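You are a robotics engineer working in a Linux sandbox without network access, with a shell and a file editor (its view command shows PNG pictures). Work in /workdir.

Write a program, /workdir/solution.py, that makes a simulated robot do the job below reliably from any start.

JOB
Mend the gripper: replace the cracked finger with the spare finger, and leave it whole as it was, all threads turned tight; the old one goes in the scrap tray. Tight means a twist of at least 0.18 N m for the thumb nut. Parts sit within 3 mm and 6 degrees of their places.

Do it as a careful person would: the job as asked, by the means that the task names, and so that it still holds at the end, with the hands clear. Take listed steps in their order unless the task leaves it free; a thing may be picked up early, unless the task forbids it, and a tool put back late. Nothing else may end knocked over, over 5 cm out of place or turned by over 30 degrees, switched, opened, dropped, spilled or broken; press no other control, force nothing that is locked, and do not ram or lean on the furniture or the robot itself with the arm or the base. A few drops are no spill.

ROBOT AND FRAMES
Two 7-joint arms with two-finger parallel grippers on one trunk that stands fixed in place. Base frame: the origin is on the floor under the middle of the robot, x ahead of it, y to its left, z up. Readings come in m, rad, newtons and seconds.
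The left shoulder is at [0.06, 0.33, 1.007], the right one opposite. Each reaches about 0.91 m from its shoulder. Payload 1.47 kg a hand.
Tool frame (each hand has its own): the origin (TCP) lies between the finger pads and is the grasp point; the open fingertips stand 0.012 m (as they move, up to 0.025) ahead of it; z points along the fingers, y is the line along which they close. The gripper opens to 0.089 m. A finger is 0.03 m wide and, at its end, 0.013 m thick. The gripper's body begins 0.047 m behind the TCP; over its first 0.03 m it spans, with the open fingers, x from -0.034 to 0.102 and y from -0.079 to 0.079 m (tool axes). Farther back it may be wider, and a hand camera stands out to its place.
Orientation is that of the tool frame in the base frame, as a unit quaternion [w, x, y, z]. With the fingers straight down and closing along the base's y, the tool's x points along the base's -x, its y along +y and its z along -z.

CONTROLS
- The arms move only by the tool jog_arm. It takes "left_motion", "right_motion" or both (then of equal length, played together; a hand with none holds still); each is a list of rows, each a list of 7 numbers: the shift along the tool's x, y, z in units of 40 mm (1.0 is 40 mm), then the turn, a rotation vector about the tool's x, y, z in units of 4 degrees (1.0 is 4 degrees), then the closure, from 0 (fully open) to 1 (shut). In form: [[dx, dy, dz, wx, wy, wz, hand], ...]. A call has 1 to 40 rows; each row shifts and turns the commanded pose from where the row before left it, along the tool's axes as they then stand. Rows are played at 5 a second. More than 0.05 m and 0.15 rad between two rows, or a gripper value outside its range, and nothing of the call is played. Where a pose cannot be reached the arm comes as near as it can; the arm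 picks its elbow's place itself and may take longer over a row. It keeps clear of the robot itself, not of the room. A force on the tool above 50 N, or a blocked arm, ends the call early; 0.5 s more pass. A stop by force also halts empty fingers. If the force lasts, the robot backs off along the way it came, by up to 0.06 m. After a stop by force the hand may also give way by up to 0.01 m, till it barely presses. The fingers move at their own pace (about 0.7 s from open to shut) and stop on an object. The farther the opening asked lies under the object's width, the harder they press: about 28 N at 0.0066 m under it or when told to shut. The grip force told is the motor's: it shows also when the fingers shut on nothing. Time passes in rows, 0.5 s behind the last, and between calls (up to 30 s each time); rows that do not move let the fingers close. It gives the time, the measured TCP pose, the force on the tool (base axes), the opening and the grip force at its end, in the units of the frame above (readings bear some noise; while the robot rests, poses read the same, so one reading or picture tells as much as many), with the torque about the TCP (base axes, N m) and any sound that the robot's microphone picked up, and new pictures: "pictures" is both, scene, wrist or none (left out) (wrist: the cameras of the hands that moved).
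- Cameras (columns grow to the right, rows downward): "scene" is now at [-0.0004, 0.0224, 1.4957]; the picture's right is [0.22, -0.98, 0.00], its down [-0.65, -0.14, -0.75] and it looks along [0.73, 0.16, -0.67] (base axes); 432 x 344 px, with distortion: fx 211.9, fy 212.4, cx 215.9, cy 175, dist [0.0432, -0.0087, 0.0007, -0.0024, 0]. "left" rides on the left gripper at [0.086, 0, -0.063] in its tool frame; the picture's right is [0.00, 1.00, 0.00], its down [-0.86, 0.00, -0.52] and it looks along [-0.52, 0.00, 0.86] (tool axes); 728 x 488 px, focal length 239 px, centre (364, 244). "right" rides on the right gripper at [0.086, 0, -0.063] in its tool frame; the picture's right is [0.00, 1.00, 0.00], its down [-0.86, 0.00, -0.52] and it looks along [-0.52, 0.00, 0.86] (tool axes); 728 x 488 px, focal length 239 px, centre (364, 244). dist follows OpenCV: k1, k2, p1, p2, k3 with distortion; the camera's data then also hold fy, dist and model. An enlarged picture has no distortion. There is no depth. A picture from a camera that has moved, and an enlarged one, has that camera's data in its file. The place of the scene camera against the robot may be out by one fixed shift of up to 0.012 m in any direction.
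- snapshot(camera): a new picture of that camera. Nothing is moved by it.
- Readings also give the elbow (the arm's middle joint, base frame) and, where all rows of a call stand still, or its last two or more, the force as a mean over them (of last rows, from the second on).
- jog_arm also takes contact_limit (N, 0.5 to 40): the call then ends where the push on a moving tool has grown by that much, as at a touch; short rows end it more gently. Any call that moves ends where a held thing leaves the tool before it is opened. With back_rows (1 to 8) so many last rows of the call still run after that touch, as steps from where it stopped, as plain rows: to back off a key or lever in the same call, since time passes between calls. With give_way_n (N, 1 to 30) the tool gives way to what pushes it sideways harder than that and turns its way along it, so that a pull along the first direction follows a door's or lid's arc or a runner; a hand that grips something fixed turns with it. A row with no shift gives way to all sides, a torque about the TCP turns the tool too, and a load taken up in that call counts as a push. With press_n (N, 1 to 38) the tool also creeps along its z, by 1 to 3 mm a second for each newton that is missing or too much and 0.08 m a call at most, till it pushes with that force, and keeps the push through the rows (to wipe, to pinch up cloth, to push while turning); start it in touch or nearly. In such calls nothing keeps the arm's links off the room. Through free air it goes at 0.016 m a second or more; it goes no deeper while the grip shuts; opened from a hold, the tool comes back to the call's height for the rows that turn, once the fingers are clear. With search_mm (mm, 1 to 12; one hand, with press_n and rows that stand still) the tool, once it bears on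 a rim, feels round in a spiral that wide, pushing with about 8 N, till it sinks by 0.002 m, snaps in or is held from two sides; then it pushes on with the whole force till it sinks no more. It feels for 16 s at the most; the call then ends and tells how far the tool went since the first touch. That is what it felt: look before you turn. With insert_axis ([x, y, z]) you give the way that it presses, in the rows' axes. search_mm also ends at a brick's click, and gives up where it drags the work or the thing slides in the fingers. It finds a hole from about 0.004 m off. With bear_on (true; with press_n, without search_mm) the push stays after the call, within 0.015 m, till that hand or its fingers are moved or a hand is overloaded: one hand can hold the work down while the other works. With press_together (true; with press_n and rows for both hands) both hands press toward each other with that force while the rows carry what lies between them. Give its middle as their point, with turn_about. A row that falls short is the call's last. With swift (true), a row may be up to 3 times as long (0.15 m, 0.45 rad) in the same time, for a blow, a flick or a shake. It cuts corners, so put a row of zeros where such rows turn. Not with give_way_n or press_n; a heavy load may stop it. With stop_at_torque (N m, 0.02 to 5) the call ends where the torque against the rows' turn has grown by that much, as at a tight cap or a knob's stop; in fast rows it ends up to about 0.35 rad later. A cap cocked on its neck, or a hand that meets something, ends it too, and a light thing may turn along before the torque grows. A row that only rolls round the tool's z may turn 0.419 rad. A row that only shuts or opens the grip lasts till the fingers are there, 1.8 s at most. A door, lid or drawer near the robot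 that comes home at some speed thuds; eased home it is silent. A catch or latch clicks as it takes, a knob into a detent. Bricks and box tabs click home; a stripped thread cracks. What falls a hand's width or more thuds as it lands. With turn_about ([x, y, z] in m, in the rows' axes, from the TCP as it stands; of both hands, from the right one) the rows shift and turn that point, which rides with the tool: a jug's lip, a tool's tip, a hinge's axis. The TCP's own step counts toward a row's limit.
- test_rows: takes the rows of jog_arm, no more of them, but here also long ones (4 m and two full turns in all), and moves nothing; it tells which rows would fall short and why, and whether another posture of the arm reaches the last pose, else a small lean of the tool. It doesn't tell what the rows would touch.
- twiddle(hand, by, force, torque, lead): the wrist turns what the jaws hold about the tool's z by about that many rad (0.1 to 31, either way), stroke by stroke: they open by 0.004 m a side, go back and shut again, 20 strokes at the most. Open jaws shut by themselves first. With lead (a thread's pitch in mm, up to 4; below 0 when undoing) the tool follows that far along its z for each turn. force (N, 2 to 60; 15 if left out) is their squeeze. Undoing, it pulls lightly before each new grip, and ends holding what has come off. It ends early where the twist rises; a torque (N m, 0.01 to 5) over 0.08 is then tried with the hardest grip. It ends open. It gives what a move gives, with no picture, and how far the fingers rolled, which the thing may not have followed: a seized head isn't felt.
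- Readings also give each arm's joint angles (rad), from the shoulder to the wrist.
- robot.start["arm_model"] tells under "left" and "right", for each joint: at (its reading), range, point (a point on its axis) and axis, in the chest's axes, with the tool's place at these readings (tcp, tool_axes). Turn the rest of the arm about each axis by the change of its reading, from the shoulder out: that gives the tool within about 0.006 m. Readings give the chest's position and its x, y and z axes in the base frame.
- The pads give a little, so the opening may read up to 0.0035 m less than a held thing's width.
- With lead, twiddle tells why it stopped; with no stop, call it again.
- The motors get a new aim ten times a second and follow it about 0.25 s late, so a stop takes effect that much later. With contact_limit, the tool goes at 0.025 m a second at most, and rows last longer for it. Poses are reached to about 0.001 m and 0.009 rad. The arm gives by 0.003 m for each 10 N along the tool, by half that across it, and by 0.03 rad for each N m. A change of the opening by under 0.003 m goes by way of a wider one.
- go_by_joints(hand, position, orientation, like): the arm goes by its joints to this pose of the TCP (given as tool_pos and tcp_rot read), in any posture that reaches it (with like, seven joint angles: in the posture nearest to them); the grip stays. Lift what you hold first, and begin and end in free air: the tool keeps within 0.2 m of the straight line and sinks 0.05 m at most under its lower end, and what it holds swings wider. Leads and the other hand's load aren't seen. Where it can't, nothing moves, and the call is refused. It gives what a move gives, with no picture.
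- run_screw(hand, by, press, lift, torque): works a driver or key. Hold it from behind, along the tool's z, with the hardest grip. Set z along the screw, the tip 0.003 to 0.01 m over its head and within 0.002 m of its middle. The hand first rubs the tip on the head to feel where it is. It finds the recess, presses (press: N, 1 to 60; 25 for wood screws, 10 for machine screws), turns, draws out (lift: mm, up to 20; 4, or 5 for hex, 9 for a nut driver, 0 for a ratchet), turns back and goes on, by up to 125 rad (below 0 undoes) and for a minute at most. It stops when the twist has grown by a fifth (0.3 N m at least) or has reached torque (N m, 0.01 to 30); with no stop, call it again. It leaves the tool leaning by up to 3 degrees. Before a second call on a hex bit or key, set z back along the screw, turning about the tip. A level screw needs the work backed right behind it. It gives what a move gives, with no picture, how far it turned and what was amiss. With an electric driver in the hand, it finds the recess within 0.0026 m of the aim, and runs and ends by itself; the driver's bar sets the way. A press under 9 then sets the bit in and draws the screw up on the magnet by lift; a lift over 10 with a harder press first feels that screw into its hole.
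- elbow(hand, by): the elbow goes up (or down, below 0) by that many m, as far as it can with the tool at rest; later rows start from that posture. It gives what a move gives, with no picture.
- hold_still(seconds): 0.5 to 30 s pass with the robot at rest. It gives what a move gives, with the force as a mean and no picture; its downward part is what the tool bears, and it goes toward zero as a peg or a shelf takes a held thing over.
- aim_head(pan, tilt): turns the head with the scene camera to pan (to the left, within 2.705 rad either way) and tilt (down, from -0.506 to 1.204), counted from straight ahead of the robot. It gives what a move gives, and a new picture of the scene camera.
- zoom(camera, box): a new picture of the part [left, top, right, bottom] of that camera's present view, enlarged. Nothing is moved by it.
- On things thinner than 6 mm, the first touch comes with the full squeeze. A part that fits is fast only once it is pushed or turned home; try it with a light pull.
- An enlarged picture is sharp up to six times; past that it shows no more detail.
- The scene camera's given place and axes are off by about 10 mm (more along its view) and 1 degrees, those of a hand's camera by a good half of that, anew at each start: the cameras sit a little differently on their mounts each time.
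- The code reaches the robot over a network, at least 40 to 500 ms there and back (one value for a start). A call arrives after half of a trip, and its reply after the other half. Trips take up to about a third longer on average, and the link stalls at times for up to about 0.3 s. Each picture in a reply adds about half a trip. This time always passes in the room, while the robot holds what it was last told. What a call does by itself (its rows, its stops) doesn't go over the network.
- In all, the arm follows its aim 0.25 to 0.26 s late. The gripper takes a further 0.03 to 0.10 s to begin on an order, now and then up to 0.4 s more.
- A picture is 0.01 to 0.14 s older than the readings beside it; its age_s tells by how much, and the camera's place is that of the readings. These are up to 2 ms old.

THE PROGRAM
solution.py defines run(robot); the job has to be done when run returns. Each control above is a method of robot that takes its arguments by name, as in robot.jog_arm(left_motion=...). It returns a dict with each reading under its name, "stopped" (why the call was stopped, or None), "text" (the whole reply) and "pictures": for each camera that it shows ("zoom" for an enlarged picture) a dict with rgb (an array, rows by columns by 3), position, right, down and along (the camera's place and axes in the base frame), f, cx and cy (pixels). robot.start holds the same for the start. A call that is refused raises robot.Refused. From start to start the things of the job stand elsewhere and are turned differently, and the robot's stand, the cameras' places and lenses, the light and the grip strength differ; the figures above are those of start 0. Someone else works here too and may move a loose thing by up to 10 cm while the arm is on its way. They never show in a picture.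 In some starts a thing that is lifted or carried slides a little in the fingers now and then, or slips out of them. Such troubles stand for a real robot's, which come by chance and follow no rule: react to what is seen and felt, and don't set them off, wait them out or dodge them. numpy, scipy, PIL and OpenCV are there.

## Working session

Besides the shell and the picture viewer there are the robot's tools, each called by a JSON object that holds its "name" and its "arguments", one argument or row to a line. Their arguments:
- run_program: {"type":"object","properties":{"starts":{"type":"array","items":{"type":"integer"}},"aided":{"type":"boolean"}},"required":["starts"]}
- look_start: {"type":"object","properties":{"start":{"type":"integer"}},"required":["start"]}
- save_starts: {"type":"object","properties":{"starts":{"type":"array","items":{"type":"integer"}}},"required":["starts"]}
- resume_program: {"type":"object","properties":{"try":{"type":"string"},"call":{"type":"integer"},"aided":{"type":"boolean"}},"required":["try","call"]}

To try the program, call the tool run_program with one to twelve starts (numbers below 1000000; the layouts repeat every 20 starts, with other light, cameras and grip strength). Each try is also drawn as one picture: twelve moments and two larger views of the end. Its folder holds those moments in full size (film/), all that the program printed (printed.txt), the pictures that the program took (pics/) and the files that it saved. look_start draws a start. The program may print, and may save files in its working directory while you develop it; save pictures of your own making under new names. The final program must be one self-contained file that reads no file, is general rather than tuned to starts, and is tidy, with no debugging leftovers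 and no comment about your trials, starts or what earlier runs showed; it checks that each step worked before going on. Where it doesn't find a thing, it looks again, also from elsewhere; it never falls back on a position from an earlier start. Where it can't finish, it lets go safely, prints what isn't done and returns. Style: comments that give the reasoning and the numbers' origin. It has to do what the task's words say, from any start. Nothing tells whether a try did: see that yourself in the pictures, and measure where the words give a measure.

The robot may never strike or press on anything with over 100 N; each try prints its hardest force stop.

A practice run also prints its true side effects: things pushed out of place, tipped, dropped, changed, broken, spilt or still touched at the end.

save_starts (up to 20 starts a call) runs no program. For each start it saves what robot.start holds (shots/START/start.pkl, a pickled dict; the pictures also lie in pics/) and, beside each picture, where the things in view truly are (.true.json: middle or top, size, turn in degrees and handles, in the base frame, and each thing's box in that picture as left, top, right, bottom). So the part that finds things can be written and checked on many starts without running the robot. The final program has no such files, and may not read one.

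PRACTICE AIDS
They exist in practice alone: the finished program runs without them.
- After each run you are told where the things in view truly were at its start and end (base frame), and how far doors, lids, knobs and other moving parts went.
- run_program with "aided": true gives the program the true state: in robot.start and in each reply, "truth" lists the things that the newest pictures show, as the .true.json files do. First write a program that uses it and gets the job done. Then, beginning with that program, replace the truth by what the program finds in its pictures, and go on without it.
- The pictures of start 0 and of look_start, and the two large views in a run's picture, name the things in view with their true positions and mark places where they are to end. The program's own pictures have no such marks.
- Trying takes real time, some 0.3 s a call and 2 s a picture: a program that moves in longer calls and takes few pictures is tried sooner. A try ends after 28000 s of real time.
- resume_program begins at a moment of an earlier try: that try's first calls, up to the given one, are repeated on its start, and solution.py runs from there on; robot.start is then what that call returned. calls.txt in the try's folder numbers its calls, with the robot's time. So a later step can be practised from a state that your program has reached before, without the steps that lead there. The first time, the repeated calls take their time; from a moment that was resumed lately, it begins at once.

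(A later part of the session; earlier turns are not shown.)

{"name": "run_program", "arguments": {
  "starts": [7000,7001,7002,7003,7004,7005,7006,7007,7008,7009,7010,7011]
}}

```text
start 7000: the program ran to its end; ended at 710 s after 185 calls; force stops 0; side effects: none; picture: runs/056_start7000/film.png
truly, at the start (base frame, m): orange finger middle [0.62, 0.136, 0.794], turned -90.0 degrees; clamp collar middle [0.657, 0.136, 0.804], turned -90.0 degrees; spare finger middle [0.541, -0.102, 0.746], turned -169.0 degrees; clamp collar middle [0.657, 0.064, 0.804], turned -90.0 degrees; thumb nut middle [0.657, 0.136, 0.817], turned -90.0 degrees; thumb nut middle [0.657, 0.064, 0.817], turned -90.0 degrees; cracked finger middle [0.62, 0.064, 0.794], turned -90.0 degrees; scrap tray top [0.66, 0.34, 0.744], turned 90.0 degrees; scrap tray middle [0.66, 0.34, 0.754], turned -90.0 degrees
truly, at the end (base frame, m): orange finger middle [0.62, 0.136, 0.794], turned -90.0 degrees; clamp collar middle [0.657, 0.136, 0.804], turned -90.0 degrees; spare finger middle [0.621, 0.065, 0.794], turned -91.0 degrees; clamp collar middle [0.657, 0.064, 0.804], turned -111.0 degrees; thumb nut middle [0.657, 0.136, 0.817], turned -90.0 degrees; thumb nut middle [0.657, 0.064, 0.817], turned -87.0 degrees; cracked finger middle [0.657, 0.342, 0.75], turned -90.0 degrees; scrap tray top [0.66, 0.34, 0.744], turned 90.0 degrees; scrap tray middle [0.66, 0.34, 0.754], turned -90.0 degrees
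Searching, as the thumb nut slipped out.
The gripper is mended.

start 7001: the program ran to its end; ended at 608 s after 177 calls; force stops 0; side effects: none; picture: runs/056_start7001/film.png
truly, at the start (base frame, m): orange finger middle [0.621, 0.136, 0.794], turned -90.0 degrees; clamp collar middle [0.657, 0.136, 0.804], turned -90.0 degrees; spare finger middle [0.68, -0.135, 0.746], turned 57.0 degrees; clamp collar middle [0.657, 0.064, 0.804], turned -90.0 degrees; thumb nut middle [0.657, 0.136, 0.817], turned -90.0 degrees; thumb nut middle [0.657, 0.064, 0.817], turned -90.0 degrees; cracked finger middle [0.621, 0.064, 0.794], turned -90.0 degrees; scrap tray top [0.66, 0.34, 0.744], turned 90.0 degrees; scrap tray middle [0.66, 0.34, 0.754], turned -90.0 degrees
truly, at the end (base frame, m): orange finger middle [0.621, 0.136, 0.794], turned -90.0 degrees; spare finger middle [0.62, 0.064, 0.794], turned -90.0 degrees; clamp collar middle [0.657, 0.064, 0.804], turned -136.0 degrees; thumb nut middle [0.657, 0.136, 0.817], turned -90.0 degrees; thumb nut middle [0.657, 0.064, 0.817], turned -113.0 degrees; cracked finger middle [0.658, 0.343, 0.75], turned -90.0 degrees; scrap tray top [0.66, 0.34, 0.744], turned 90.0 degrees; scrap tray middle [0.66, 0.34, 0.754], turned -90.0 degrees
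The gripper is mended.

start 7002: the program ran to its end; ended at 623 s after 194 calls; force stops 0; side effects: none; picture: runs/056_start7002/film.png
truly, at the start (base frame, m): orange finger middle [0.62, 0.036, 0.794], turned -90.0 degrees; clamp collar middle [0.657, 0.036, 0.804], turned -90.0 degrees; spare finger middle [0.603, -0.207, 0.746], turned 105.0 degrees; clamp collar middle [0.657, -0.036, 0.804], turned -90.0 degrees; thumb nut middle [0.657, 0.036, 0.817], turned -90.0 degrees; thumb nut middle [0.657, -0.036, 0.817], turned -90.0 degrees; cracked finger middle [0.621, -0.036, 0.794], turned -90.0 degrees; scrap tray top [0.66, 0.24, 0.744], turned 90.0 degrees
truly, at the end (base frame, m): orange finger middle [0.62, 0.036, 0.794], turned -90.0 degrees; spare finger middle [0.621, -0.036, 0.794], turned -90.0 degrees; clamp collar middle [0.657, -0.035, 0.804], turned -93.0 degrees; thumb nut middle [0.657, 0.036, 0.817], turned -90.0 degrees; thumb nut middle [0.657, -0.036, 0.817], turned -150.0 degrees; cracked finger middle [0.661, 0.241, 0.75], turned -91.0 degrees; scrap tray top [0.66, 0.24, 0.744], turned 90.0 degrees; scrap tray middle [0.66, 0.24, 0.754], turned -90.0 degrees
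The gripper is mended.

start 7003: the program ran to its end; ended at 575 s after 177 calls; force stops 0; side effects: none; picture: runs/056_start7003/film.png
truly, at the start (base frame, m): orange finger middle [0.67, 0.036, 0.794], turned -90.0 degrees; clamp collar middle [0.707, 0.036, 0.804], turned -90.0 degrees; spare finger middle [0.672, -0.227, 0.746], turned -73.0 degrees; clamp collar middle [0.707, -0.036, 0.804], turned -90.0 degrees; thumb nut middle [0.707, 0.036, 0.817], turned -90.0 degrees; thumb nut middle [0.707, -0.036, 0.817], turned -90.0 degrees; cracked finger middle [0.671, -0.036, 0.794], turned -90.0 degrees; scrap tray top [0.649, 0.121, 0.744], turned -19.0 degrees; scrap tray middle [0.649, 0.121, 0.754], turned 161.0 degrees
truly, at the end (base frame, m): orange finger middle [0.67, 0.036, 0.794], turned -90.0 degrees; clamp collar middle [0.707, 0.036, 0.804], turned -90.0 degrees; spare finger middle [0.67, -0.036, 0.794], turned -90.0 degrees; clamp collar middle [0.707, -0.035, 0.804], turned -114.0 degrees; thumb nut middle [0.707, -0.036, 0.817], turned -173.0 degrees; cracked finger middle [0.65, 0.122, 0.75], turned 159.0 degrees; scrap tray top [0.649, 0.121, 0.744], turned -19.0 degrees
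The gripper is mended.

start 7004: the program ran to its end; ended at 682 s after 204 calls; force stops 0; side effects: none; picture: runs/056_start7004/film.png
truly, at the start (base frame, m): orange finger middle [0.671, 0.036, 0.794], turned -90.0 degrees; clamp collar middle [0.707, 0.036, 0.804], turned -90.0 degrees; spare finger middle [0.651, -0.196, 0.746], turned 121.0 degrees; clamp collar middle [0.707, -0.036, 0.804], turned -90.0 degrees; thumb nut middle [0.707, 0.036, 0.817], turned -90.0 degrees; thumb nut middle [0.707, -0.036, 0.817], turned -90.0 degrees; cracked finger middle [0.671, -0.036, 0.794], turned -90.0 degrees; scrap tray top [0.71, 0.24, 0.744], turned 90.0 degrees
truly, at the end (base frame, m): orange finger middle [0.671, 0.036, 0.794], turned -90.0 degrees; spare finger middle [0.671, -0.036, 0.794], turned -90.0 degrees; clamp collar middle [0.708, -0.036, 0.804], turned -70.0 degrees; thumb nut middle [0.707, 0.036, 0.817], turned -90.0 degrees; thumb nut middle [0.707, -0.036, 0.817], turned 142.0 degrees; cracked finger middle [0.711, 0.244, 0.75], turned -90.0 degrees; scrap tray top [0.71, 0.24, 0.744], turned 90.0 degrees
The gripper is mended.

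start 7005: the program ran to its end; ended at 670 s after 193 calls; force stops 0; side effects: none; picture: runs/056_start7005/film.png
truly, at the start (base frame, m): orange finger middle [0.413, 0.464, 0.794], turned -45.0 degrees; clamp collar middle [0.439, 0.49, 0.804], turned -45.0 degrees; spare finger middle [0.643, 0.377, 0.746], turned -144.0 degrees; clamp collar middle [0.49, 0.439, 0.804], turned -45.0 degrees; thumb nut middle [0.439, 0.49, 0.817], turned -45.0 degrees; thumb nut middle [0.49, 0.439, 0.817], turned -45.0 degrees; cracked finger middle [0.464, 0.413, 0.794], turned -45.0 degrees; scrap tray top [0.379, 0.396, 0.744], turned -134.0 degrees; scrap tray middle [0.379, 0.396, 0.754], turned 46.0 degrees
truly, at the end (base frame, m): orange finger middle [0.413, 0.464, 0.794], turned -45.0 degrees; clamp collar middle [0.439, 0.49, 0.804], turned -45.0 degrees; spare finger middle [0.464, 0.413, 0.794], turned -45.0 degrees; clamp collar middle [0.49, 0.439, 0.804], turned -84.0 degrees; thumb nut middle [0.439, 0.49, 0.817], turned -45.0 degrees; thumb nut middle [0.49, 0.439, 0.817], turned -117.0 degrees; cracked finger middle [0.372, 0.387, 0.75], turned -135.0 degrees; scrap tray top [0.379, 0.396, 0.744], turned -134.0 degrees; scrap tray middle [0.379, 0.396, 0.754], turned 46.0 degrees
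The gripper is mended.

start 7006: the program ran to its end; ended at 653 s after 172 calls; force stops 0; side effects: none; picture: runs/056_start7006/film.png
truly, at the start (base frame, m): orange finger middle [0.449, 0.429, 0.794], turned -45.0 degrees; clamp collar middle [0.474, 0.455, 0.804], turned -45.0 degrees; spare finger middle [0.574, 0.222, 0.746], turned 162.0 degrees; clamp collar middle [0.525, 0.404, 0.804], turned -45.0 degrees; thumb nut middle [0.474, 0.455, 0.817], turned -45.0 degrees; thumb nut middle [0.525, 0.404, 0.817], turned -45.0 degrees; cracked finger middle [0.5, 0.378, 0.794], turned -45.0 degrees; scrap tray top [0.429, 0.36, 0.744], turned 26.0 degrees; scrap tray middle [0.429, 0.36, 0.754], turned -154.0 degrees; leaflet middle [0.67, 0.68, 0.873], turned -56.0 degrees
truly, at the end (base frame, m): orange finger middle [0.449, 0.429, 0.794], turned -45.0 degrees; clamp collar middle [0.474, 0.455, 0.804], turned -45.0 degrees; spare finger middle [0.499, 0.378, 0.794], turned -45.0 degrees; clamp collar middle [0.525, 0.404, 0.804], turned -89.0 degrees; thumb nut middle [0.474, 0.455, 0.817], turned -45.0 degrees; thumb nut middle [0.525, 0.404, 0.817], turned -110.0 degrees; cracked finger middle [0.417, 0.357, 0.75], turned -138.0 degrees; scrap tray top [0.429, 0.36, 0.744], turned 26.0 degrees; scrap tray middle [0.429, 0.36, 0.754], turned -154.0 degrees
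The gripper is mended.

start 7007: the program ran to its end; ended at 591 s after 178 calls; force stops 0; side effects: none; picture: runs/056_start7007/film.png
truly, at the start (base frame, m): orange finger middle [0.62, 0.036, 0.794], turned -90.0 degrees; clamp collar middle [0.657, 0.036, 0.804], turned -90.0 degrees; spare finger middle [0.616, -0.16, 0.746], turned -157.0 degrees; clamp collar middle [0.657, -0.036, 0.804], turned -90.0 degrees; thumb nut middle [0.657, 0.036, 0.817], turned -90.0 degrees; thumb nut middle [0.657, -0.036, 0.817], turned -90.0 degrees; cracked finger middle [0.621, -0.036, 0.794], turned -90.0 degrees; scrap tray top [0.572, 0.096, 0.744], turned 169.0 degrees; scrap tray middle [0.572, 0.096, 0.754], turned -11.0 degrees
truly, at the end (base frame, m): orange finger middle [0.62, 0.036, 0.794], turned -90.0 degrees; clamp collar middle [0.657, 0.036, 0.804], turned -90.0 degrees; spare finger middle [0.62, -0.036, 0.794], turned -90.0 degrees; clamp collar middle [0.657, -0.035, 0.804], turned -25.0 degrees; thumb nut middle [0.657, 0.036, 0.817], turned -90.0 degrees; thumb nut middle [0.657, -0.036, 0.817], turned -153.0 degrees; cracked finger middle [0.558, 0.099, 0.75], turned -26.0 degrees; scrap tray top [0.572, 0.096, 0.744], turned 169.0 degrees
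The gripper is mended.

start 7008: the program ran to its end; ended at 668 s after 209 calls; force stops 0; side effects: none; picture: runs/056_start7008/film.png
truly, at the start (base frame, m): orange finger middle [0.62, 0.036, 0.794], turned -90.0 degrees; clamp collar middle [0.657, 0.036, 0.804], turned -90.0 degrees; spare finger middle [0.737, -0.185, 0.746], turned 130.0 degrees; clamp collar middle [0.657, -0.036, 0.804], turned -90.0 degrees; thumb nut middle [0.657, 0.036, 0.817], turned -90.0 degrees; thumb nut middle [0.657, -0.036, 0.817], turned -90.0 degrees; cracked finger middle [0.621, -0.036, 0.794], turned -90.0 degrees; scrap tray top [0.66, 0.24, 0.744], turned 90.0 degrees
truly, at the end (base frame, m): orange finger middle [0.62, 0.036, 0.794], turned -90.0 degrees; spare finger middle [0.621, -0.036, 0.794], turned -90.0 degrees; clamp collar middle [0.658, -0.036, 0.804], turned -71.0 degrees; thumb nut middle [0.657, 0.036, 0.817], turned -90.0 degrees; thumb nut middle [0.657, -0.036, 0.817], turned -82.0 degrees; cracked finger middle [0.661, 0.241, 0.75], turned -90.0 degrees; scrap tray top [0.66, 0.24, 0.744], turned 90.0 degrees; scrap tray middle [0.66, 0.24, 0.754], turned -90.0 degrees
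The gripper is mended.

start 7009: the program ran to its end; ended at 632 s after 214 calls; force stops 0; side effects: none; picture: runs/056_start7009/film.png
truly, at the start (base frame, m): orange finger middle [0.62, 0.036, 0.794], turned -90.0 degrees; clamp collar middle [0.657, 0.036, 0.804], turned -90.0 degrees; spare finger middle [0.718, -0.199, 0.746], turned 125.0 degrees; clamp collar middle [0.657, -0.036, 0.804], turned -90.0 degrees; thumb nut middle [0.657, 0.036, 0.817], turned -90.0 degrees; thumb nut middle [0.657, -0.036, 0.817], turned -90.0 degrees; cracked finger middle [0.621, -0.036, 0.794], turned -90.0 degrees; scrap tray top [0.66, 0.24, 0.744], turned 90.0 degrees; scrap tray middle [0.66, 0.24, 0.754], turned -90.0 degrees
truly, at the end (base frame, m): orange finger middle [0.62, 0.036, 0.794], turned -90.0 degrees; spare finger middle [0.621, -0.036, 0.794], turned -90.0 degrees; clamp collar middle [0.657, -0.036, 0.804], turned -71.0 degrees; thumb nut middle [0.657, 0.036, 0.817], turned -90.0 degrees; thumb nut middle [0.657, -0.036, 0.817], turned -112.0 degrees; cracked finger middle [0.66, 0.243, 0.75], turned -87.0 degrees; scrap tray top [0.66, 0.24, 0.744], turned 90.0 degrees; scrap tray middle [0.66, 0.24, 0.754], turned -90.0 degrees
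Searching, as the spare finger slipped out.
Searching, as the spare finger slipped out.
The gripper is mended.

start 7010: the program ran to its end; ended at 672 s after 208 calls; force stops 0; side effects: none; picture: runs/056_start7010/film.png
truly, at the start (base frame, m): orange finger middle [0.62, 0.036, 0.794], turned -90.0 degrees; clamp collar middle [0.657, 0.036, 0.804], turned -90.0 degrees; spare finger middle [0.596, -0.26, 0.746], turned -83.0 degrees; clamp collar middle [0.657, -0.036, 0.804], turned -90.0 degrees; thumb nut middle [0.657, 0.036, 0.817], turned -90.0 degrees; thumb nut middle [0.657, -0.036, 0.817], turned -90.0 degrees; cracked finger middle [0.621, -0.036, 0.794], turned -90.0 degrees; scrap tray top [0.66, 0.24, 0.744], turned 90.0 degrees; scrap tray middle [0.66, 0.24, 0.754], turned -90.0 degrees
truly, at the end (base frame, m): orange finger middle [0.62, 0.036, 0.794], turned -90.0 degrees; spare finger middle [0.621, -0.036, 0.794], turned -90.0 degrees; clamp collar middle [0.658, -0.036, 0.804], turned -11.0 degrees; thumb nut middle [0.657, 0.036, 0.817], turned -90.0 degrees; thumb nut middle [0.657, -0.036, 0.817], turned -130.0 degrees; cracked finger middle [0.662, 0.241, 0.75], turned -91.0 degrees; scrap tray top [0.66, 0.24, 0.744], turned 90.0 degrees; scrap tray middle [0.66, 0.24, 0.754], turned -90.0 degrees
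The gripper is mended.

start 7011: the program ran to its end; ended at 891 s after 276 calls; force stops 0; side effects: none; picture: runs/056_start7011/film.png
truly, at the start (base frame, m): orange finger middle [0.67, 0.036, 0.794], turned -90.0 degrees; clamp collar middle [0.707, 0.036, 0.804], turned -90.0 degrees; spare finger middle [0.585, -0.112, 0.746], turned -107.0 degrees; clamp collar middle [0.707, -0.036, 0.804], turned -90.0 degrees; thumb nut middle [0.707, 0.036, 0.817], turned -90.0 degrees; thumb nut middle [0.707, -0.036, 0.817], turned -90.0 degrees; cracked finger middle [0.671, -0.036, 0.794], turned -90.0 degrees; scrap tray top [0.71, 0.24, 0.744], turned 90.0 degrees; scrap tray middle [0.71, 0.24, 0.754], turned -90.0 degrees
truly, at the end (base frame, m): orange finger middle [0.67, 0.036, 0.794], turned -90.0 degrees; spare finger middle [0.671, -0.035, 0.794], turned -90.0 degrees; clamp collar middle [0.706, -0.035, 0.804], turned -74.0 degrees; thumb nut middle [0.707, 0.036, 0.817], turned -90.0 degrees; thumb nut middle [0.707, -0.036, 0.817], turned 133.0 degrees; cracked finger middle [0.711, 0.242, 0.75], turned -90.0 degrees; scrap tray top [0.71, 0.24, 0.744], turned 90.0 degrees
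Searching, as the thumb nut slipped out.
Searching, as the spare finger slipped out.
The gripper is mended.
```

{"name": "run_program", "arguments": {
  "starts": [7012,7013,7014,7015,7016,7017,7018,7019]
}}

```text
start 7012: the program ran to its end; ended at 666 s after 193 calls; force stops 0; side effects: none; picture: runs/057_start7012/film.png
truly, at the start (base frame, m): orange finger middle [0.62, 0.086, 0.794], turned -90.0 degrees; clamp collar middle [0.657, 0.086, 0.804], turned -90.0 degrees; spare finger middle [0.574, -0.115, 0.746], turned -42.0 degrees; clamp collar middle [0.657, 0.014, 0.804], turned -90.0 degrees; thumb nut middle [0.657, 0.086, 0.817], turned -90.0 degrees; thumb nut middle [0.657, 0.014, 0.817], turned -90.0 degrees; cracked finger middle [0.62, 0.014, 0.794], turned -90.0 degrees; scrap tray top [0.66, 0.29, 0.744], turned 90.0 degrees; scrap tray middle [0.66, 0.29, 0.754], turned -90.0 degrees
truly, at the end (base frame, m): orange finger middle [0.62, 0.086, 0.794], turned -90.0 degrees; spare finger middle [0.621, 0.014, 0.794], turned -90.0 degrees; clamp collar middle [0.657, 0.014, 0.804], turned -74.0 degrees; thumb nut middle [0.657, 0.086, 0.817], turned -90.0 degrees; thumb nut middle [0.657, 0.014, 0.817], turned -126.0 degrees; cracked finger middle [0.661, 0.294, 0.75], turned -90.0 degrees; scrap tray top [0.66, 0.29, 0.744], turned 90.0 degrees; scrap tray middle [0.66, 0.29, 0.754], turned -90.0 degrees
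The gripper is mended.

start 7013: the program ran to its end; ended at 608 s after 181 calls; force stops 0; side effects: none; picture: runs/057_start7013/film.png
truly, at the start (base frame, m): orange finger middle [0.621, -0.064, 0.794], turned -90.0 degrees; clamp collar middle [0.657, -0.064, 0.804], turned -90.0 degrees; spare finger middle [0.552, -0.017, 0.746], turned 14.0 degrees; clamp collar middle [0.657, -0.136, 0.804], turned -90.0 degrees; thumb nut middle [0.657, -0.064, 0.817], turned -90.0 degrees; thumb nut middle [0.657, -0.136, 0.817], turned -90.0 degrees; cracked finger middle [0.621, -0.136, 0.794], turned -90.0 degrees; scrap tray top [0.66, 0.14, 0.744], turned 90.0 degrees; scrap tray middle [0.66, 0.14, 0.754], turned -90.0 degrees
truly, at the end (base frame, m): orange finger middle [0.621, -0.064, 0.794], turned -90.0 degrees; spare finger middle [0.621, -0.135, 0.794], turned -90.0 degrees; clamp collar middle [0.657, -0.135, 0.804], turned -84.0 degrees; thumb nut middle [0.657, -0.064, 0.817], turned -90.0 degrees; thumb nut middle [0.657, -0.136, 0.817], turned 169.0 degrees; cracked finger middle [0.661, 0.14, 0.75], turned -90.0 degrees; scrap tray top [0.66, 0.14, 0.744], turned 90.0 degrees
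The gripper is mended.

start 7014: the program ran to its end; ended at 689 s after 233 calls; force stops 0; side effects: none; picture: runs/057_start7014/film.png
truly, at the start (base frame, m): orange finger middle [0.62, 0.036, 0.794], turned -90.0 degrees; clamp collar middle [0.657, 0.036, 0.804], turned -90.0 degrees; spare finger middle [0.701, -0.208, 0.746], turned 104.0 degrees; clamp collar middle [0.657, -0.036, 0.804], turned -90.0 degrees; thumb nut middle [0.657, 0.036, 0.817], turned -90.0 degrees; thumb nut middle [0.657, -0.036, 0.817], turned -90.0 degrees; cracked finger middle [0.621, -0.036, 0.794], turned -90.0 degrees; scrap tray top [0.66, 0.24, 0.744], turned 90.0 degrees; scrap tray middle [0.66, 0.24, 0.754], turned -90.0 degrees
truly, at the end (base frame, m): orange finger middle [0.62, 0.036, 0.794], turned -90.0 degrees; spare finger middle [0.62, -0.036, 0.794], turned -90.0 degrees; clamp collar middle [0.658, -0.036, 0.804], turned -71.0 degrees; thumb nut middle [0.657, -0.036, 0.817], turned -160.0 degrees; cracked finger middle [0.661, 0.243, 0.75], turned -90.0 degrees; scrap tray top [0.66, 0.24, 0.744], turned 90.0 degrees; scrap tray middle [0.66, 0.24, 0.754], turned -90.0 degrees
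The gripper is mended.

start 7015: the program ran to its end; ended at 651 s after 202 calls; force stops 0; side effects: none; picture: runs/057_start7015/film.png
truly, at the start (base frame, m): orange finger middle [0.621, 0.136, 0.794], turned -90.0 degrees; clamp collar middle [0.657, 0.136, 0.804], turned -90.0 degrees; spare finger middle [0.621, -0.161, 0.746], turned 76.0 degrees; clamp collar middle [0.657, 0.064, 0.804], turned -90.0 degrees; thumb nut middle [0.657, 0.136, 0.817], turned -90.0 degrees; thumb nut middle [0.657, 0.064, 0.817], turned -90.0 degrees; cracked finger middle [0.621, 0.064, 0.794], turned -90.0 degrees; scrap tray top [0.538, 0.062, 0.744], turned 1.0 degrees; scrap tray middle [0.538, 0.062, 0.754], turned -179.0 degrees
truly, at the end (base frame, m): orange finger middle [0.621, 0.136, 0.794], turned -90.0 degrees; spare finger middle [0.621, 0.064, 0.794], turned -90.0 degrees; clamp collar middle [0.657, 0.064, 0.804], turned -132.0 degrees; thumb nut middle [0.657, 0.136, 0.817], turned -90.0 degrees; thumb nut middle [0.657, 0.064, 0.817], turned 124.0 degrees; cracked finger middle [0.54, 0.065, 0.75], turned 0.0 degrees; scrap tray top [0.538, 0.062, 0.744], turned 1.0 degrees
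The gripper is mended.

start 7016: the program ran to its end; ended at 628 s after 197 calls; force stops 0; side effects: none; picture: runs/057_start7016/film.png
truly, at the start (base frame, m): orange finger middle [0.464, -0.413, 0.794], turned -135.0 degrees; clamp collar middle [0.49, -0.439, 0.804], turned -135.0 degrees; spare finger middle [0.425, -0.362, 0.746], turned 147.0 degrees; thumb nut middle [0.49, -0.439, 0.817], turned -135.0 degrees; thumb nut middle [0.439, -0.49, 0.817], turned -135.0 degrees; cracked finger middle [0.413, -0.464, 0.794], turned -135.0 degrees; scrap tray top [0.636, -0.297, 0.744], turned 45.0 degrees; scrap tray middle [0.636, -0.297, 0.754], turned -135.0 degrees; leaflet middle [0.689, -0.651, 0.873], turned -128.0 degrees
truly, at the end (base frame, m): orange finger middle [0.464, -0.413, 0.794], turned -135.0 degrees; clamp collar middle [0.49, -0.439, 0.804], turned -135.0 degrees; spare finger middle [0.414, -0.465, 0.794], turned -135.0 degrees; clamp collar middle [0.439, -0.49, 0.804], turned -133.0 degrees; thumb nut middle [0.49, -0.439, 0.817], turned -135.0 degrees; thumb nut middle [0.439, -0.49, 0.817], turned 129.0 degrees; cracked finger middle [0.635, -0.296, 0.75], turned -135.0 degrees; scrap tray top [0.636, -0.297, 0.744], turned 45.0 degrees; scrap tray middle [0.636, -0.297, 0.754], turned -135.0 degrees
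The gripper is mended.

start 7017: the program ran to its end; ended at 686 s after 189 calls; force stops 0; side effects: none; picture: runs/057_start7017/film.png
truly, at the start (base frame, m): orange finger middle [0.62, 0.036, 0.794], turned -90.0 degrees; clamp collar middle [0.657, 0.036, 0.804], turned -90.0 degrees; spare finger middle [0.56, -0.244, 0.746], turned -147.0 degrees; clamp collar middle [0.657, -0.036, 0.804], turned -90.0 degrees; thumb nut middle [0.657, 0.036, 0.817], turned -90.0 degrees; thumb nut middle [0.657, -0.036, 0.817], turned -90.0 degrees; cracked finger middle [0.621, -0.036, 0.794], turned -90.0 degrees; scrap tray top [0.66, 0.24, 0.744], turned 90.0 degrees; scrap tray middle [0.66, 0.24, 0.754], turned -90.0 degrees
truly, at the end (base frame, m): orange finger middle [0.62, 0.036, 0.794], turned -90.0 degrees; spare finger middle [0.62, -0.036, 0.794], turned -90.0 degrees; clamp collar middle [0.656, -0.036, 0.804], turned -10.0 degrees; thumb nut middle [0.657, 0.036, 0.817], turned -90.0 degrees; thumb nut middle [0.657, -0.036, 0.817], turned -106.0 degrees; cracked finger middle [0.663, 0.242, 0.75], turned -87.0 degrees; scrap tray top [0.66, 0.24, 0.744], turned 90.0 degrees; scrap tray middle [0.66, 0.24, 0.754], turned -90.0 degrees
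The gripper is mended.

start 7018: the program ran to its end; ended at 679 s after 201 calls; force stops 0; side effects: none; picture: runs/057_start7018/film.png
truly, at the start (base frame, m): orange finger middle [0.62, 0.036, 0.794], turned -90.0 degrees; clamp collar middle [0.657, 0.036, 0.804], turned -90.0 degrees; spare finger middle [0.672, -0.193, 0.746], turned 80.0 degrees; clamp collar middle [0.657, -0.036, 0.804], turned -90.0 degrees; thumb nut middle [0.657, 0.036, 0.817], turned -90.0 degrees; thumb nut middle [0.657, -0.036, 0.817], turned -90.0 degrees; cracked finger middle [0.621, -0.036, 0.794], turned -90.0 degrees; scrap tray top [0.66, 0.24, 0.744], turned 90.0 degrees; scrap tray middle [0.66, 0.24, 0.754], turned -90.0 degrees
truly, at the end (base frame, m): orange finger middle [0.62, 0.036, 0.794], turned -90.0 degrees; spare finger middle [0.621, -0.036, 0.794], turned -89.0 degrees; clamp collar middle [0.656, -0.036, 0.804], turned -48.0 degrees; thumb nut middle [0.657, 0.036, 0.817], turned -90.0 degrees; thumb nut middle [0.657, -0.036, 0.817], turned -154.0 degrees; cracked finger middle [0.661, 0.244, 0.75], turned -90.0 degrees; scrap tray top [0.66, 0.24, 0.744], turned 90.0 degrees; scrap tray middle [0.66, 0.24, 0.754], turned -90.0 degrees
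The gripper is mended.

start 7019: the program ran to its end; ended at 583 s after 162 calls; force stops 0; side effects: none; picture: runs/057_start7019/film.png
truly, at the start (base frame, m): orange finger middle [0.621, 0.036, 0.794], turned -90.0 degrees; clamp collar middle [0.657, 0.036, 0.804], turned -90.0 degrees; spare finger middle [0.698, -0.152, 0.746], turned -111.0 degrees; clamp collar middle [0.657, -0.036, 0.804], turned -90.0 degrees; thumb nut middle [0.657, 0.036, 0.817], turned -90.0 degrees; thumb nut middle [0.657, -0.036, 0.817], turned -90.0 degrees; cracked finger middle [0.621, -0.036, 0.794], turned -90.0 degrees; scrap tray top [0.66, 0.24, 0.744], turned 90.0 degrees; scrap tray middle [0.66, 0.24, 0.754], turned -90.0 degrees
truly, at the end (base frame, m): orange finger middle [0.621, 0.036, 0.794], turned -90.0 degrees; spare finger middle [0.621, -0.036, 0.794], turned -90.0 degrees; clamp collar middle [0.657, -0.035, 0.804], turned -94.0 degrees; thumb nut middle [0.657, 0.036, 0.817], turned -90.0 degrees; thumb nut middle [0.657, -0.036, 0.817], turned 163.0 degrees; cracked finger middle [0.657, 0.246, 0.75], turned -90.0 degrees; scrap tray top [0.66, 0.24, 0.744], turned 90.0 degrees; scrap tray middle [0.66, 0.24, 0.754], turned -90.0 degrees
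The gripper is mended.
```

```bash
cd /workdir; ls runs/057_start7019 runs/057_start7019/film | head -40; grep -i twiddle runs/057_start7019/calls.txt | cut -c1-260; echo; for d in runs/056_* runs/057_*; do echo "$d $(grep -ic twiddle $d/calls.txt) $(grep -i twiddle $d/calls.txt | tail -1 | cut -c1-200)"; done
```

```text
runs/057_start7019:
calls.txt
film
film.png
pics
printed.txt
solution.py

runs/057_start7019/film:
00_0s.png
01_13s.png
02_30s.png
03_42s.png
04_115s.png
05_200s.png
06_248s.png
07_296s.png
08_332s.png
09_372s.png
10_508s.png
11_583s.png
21 115.0 s twiddle
28 189.6 s twiddle
35 234.1 s twiddle
136 446.6 s twiddle
143 507.7 s twiddle
150 555.0 s twiddle
155 572.9 s twiddle

runs/056_start7000 7 180 698.9 s twiddle
runs/056_start7001 7 170 597.4 s twiddle
runs/056_start7002 7 189 614.1 s twiddle
runs/056_start7003 7 170 564.1 s twiddle
runs/056_start7004 7 197 670.0 s twiddle
runs/056_start7005 7 186 660.1 s twiddle
runs/056_start7006 7 167 644.5 s twiddle
runs/056_start7007 7 173 581.8 s twiddle
runs/056_start7008 7 202 655.9 s twiddle
runs/056_start7009 7 207 621.2 s twiddle
runs/056_start7010 7 201 661.1 s twiddle
runs/056_start7011 7 269 876.8 s twiddle
runs/057_start7012 7 188 655.2 s twiddle
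runs/057_start7013 7 174 597.3 s twiddle
runs/057_start7014 7 226 678.1 s twiddle
runs/057_start7015 7 197 641.3 s twiddle
runs/057_start7016 7 192 621.9 s twiddle
runs/057_start7017 7 182 673.4 s twiddle
runs/057_start7018 7 196 668.6 s twiddle
runs/057_start7019 7 155 572.9 s twiddle
```

View /workdir/runs/056_start7011/film.png

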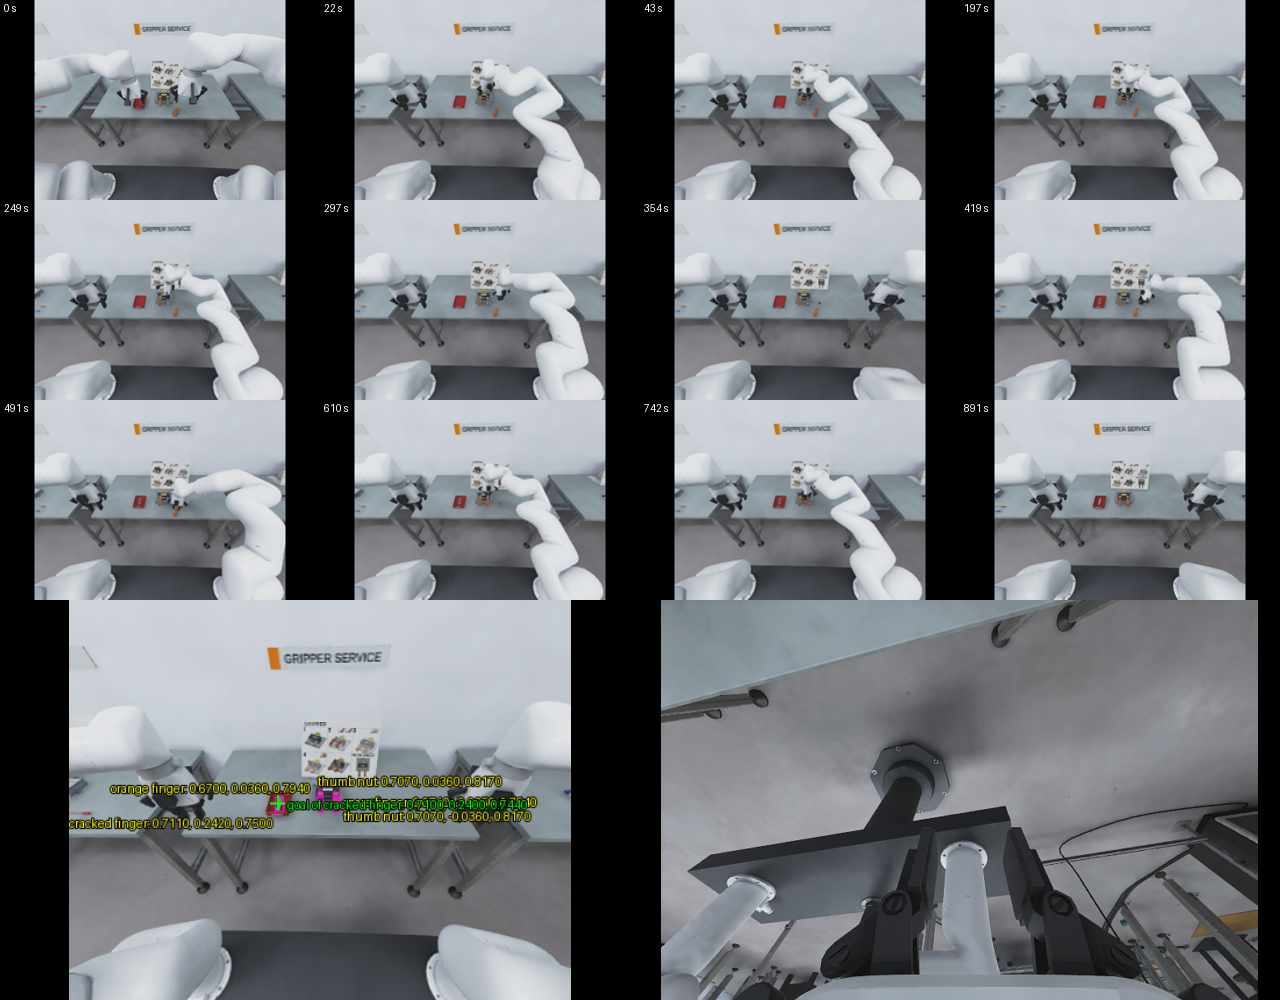

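```bash
cd /workdir; cmp solution.py runs/057_start7019/solution.py && cmp solution.py runs/056_start7000/solution.py && echo "tested file is in place"; grep -L "is mended" runs/05[67]_*/printed.txt; grep -c "slipped" runs/05[67]_*/printed.txt | grep -v ":0"
python3 - <<'E'
import glob
from PIL import Image, ImageDraw
runs=['056_start7000','056_start7009','056_start7011','057_start7016']
out=Image.new('RGB',(4*400,2*270))
for k,r in enumerate(runs):
    fs=sorted(glob.glob(f'runs/{r}/pics/*.png'))
    print(r,len(fs),fs[-2:])
    for j,f in enumerate(fs[-2:]):
        im=Image.open(f).convert('RGB').resize((400,270)); ImageDraw.Draw(im).text((4,4),r,fill=(255,255,0))
        out.paste(im,(400*k,270*j))
out.save('v/final_closeups.png')
E
```

```text
tested file is in place
runs/056_start7000/printed.txt:1
runs/056_start7009/printed.txt:2
runs/056_start7011/printed.txt:2
056_start7000 81 ['runs/056_start7000/pics/209_zoom.png', 'runs/056_start7000/pics/210_zoom.png']
056_start7009 93 ['runs/056_start7009/pics/236_zoom.png', 'runs/056_start7009/pics/237_zoom.png']
056_start7011 118 ['runs/056_start7011/pics/307_zoom.png', 'runs/056_start7011/pics/308_zoom.png']
057_start7016 86 ['runs/057_start7016/pics/219_zoom.png', 'runs/057_start7016/pics/220_zoom.png']
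```

View /workdir/v/final_closeups.png

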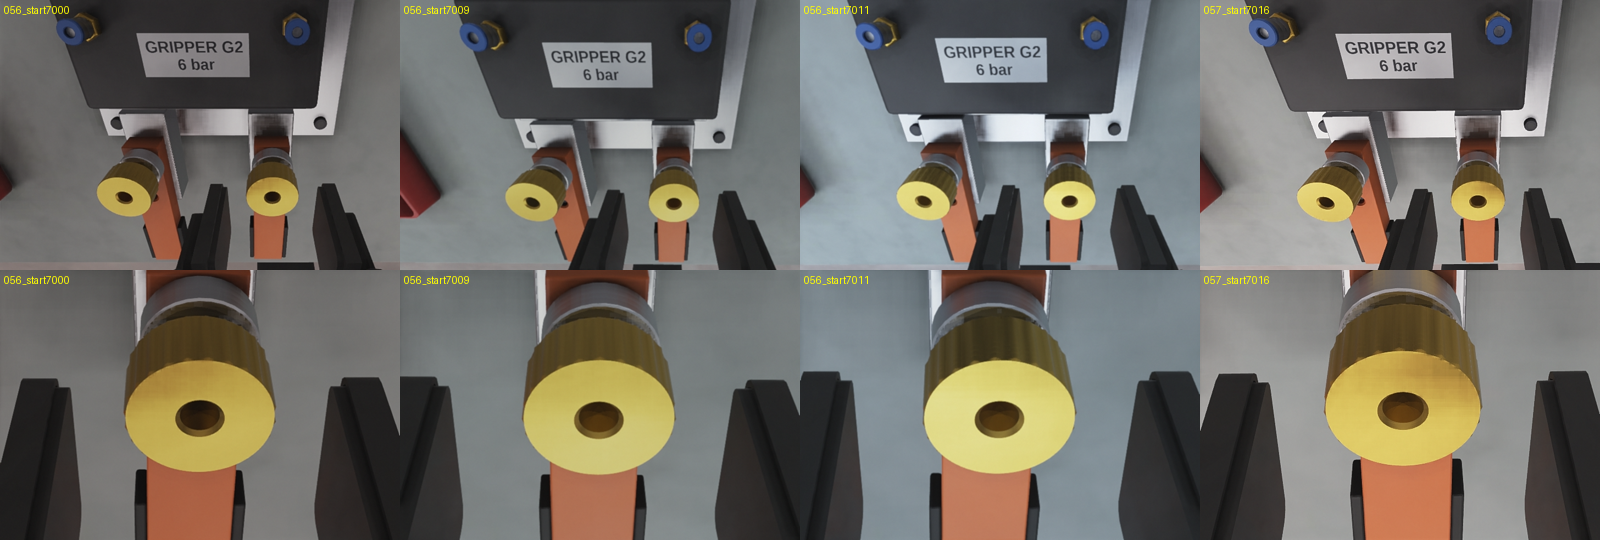

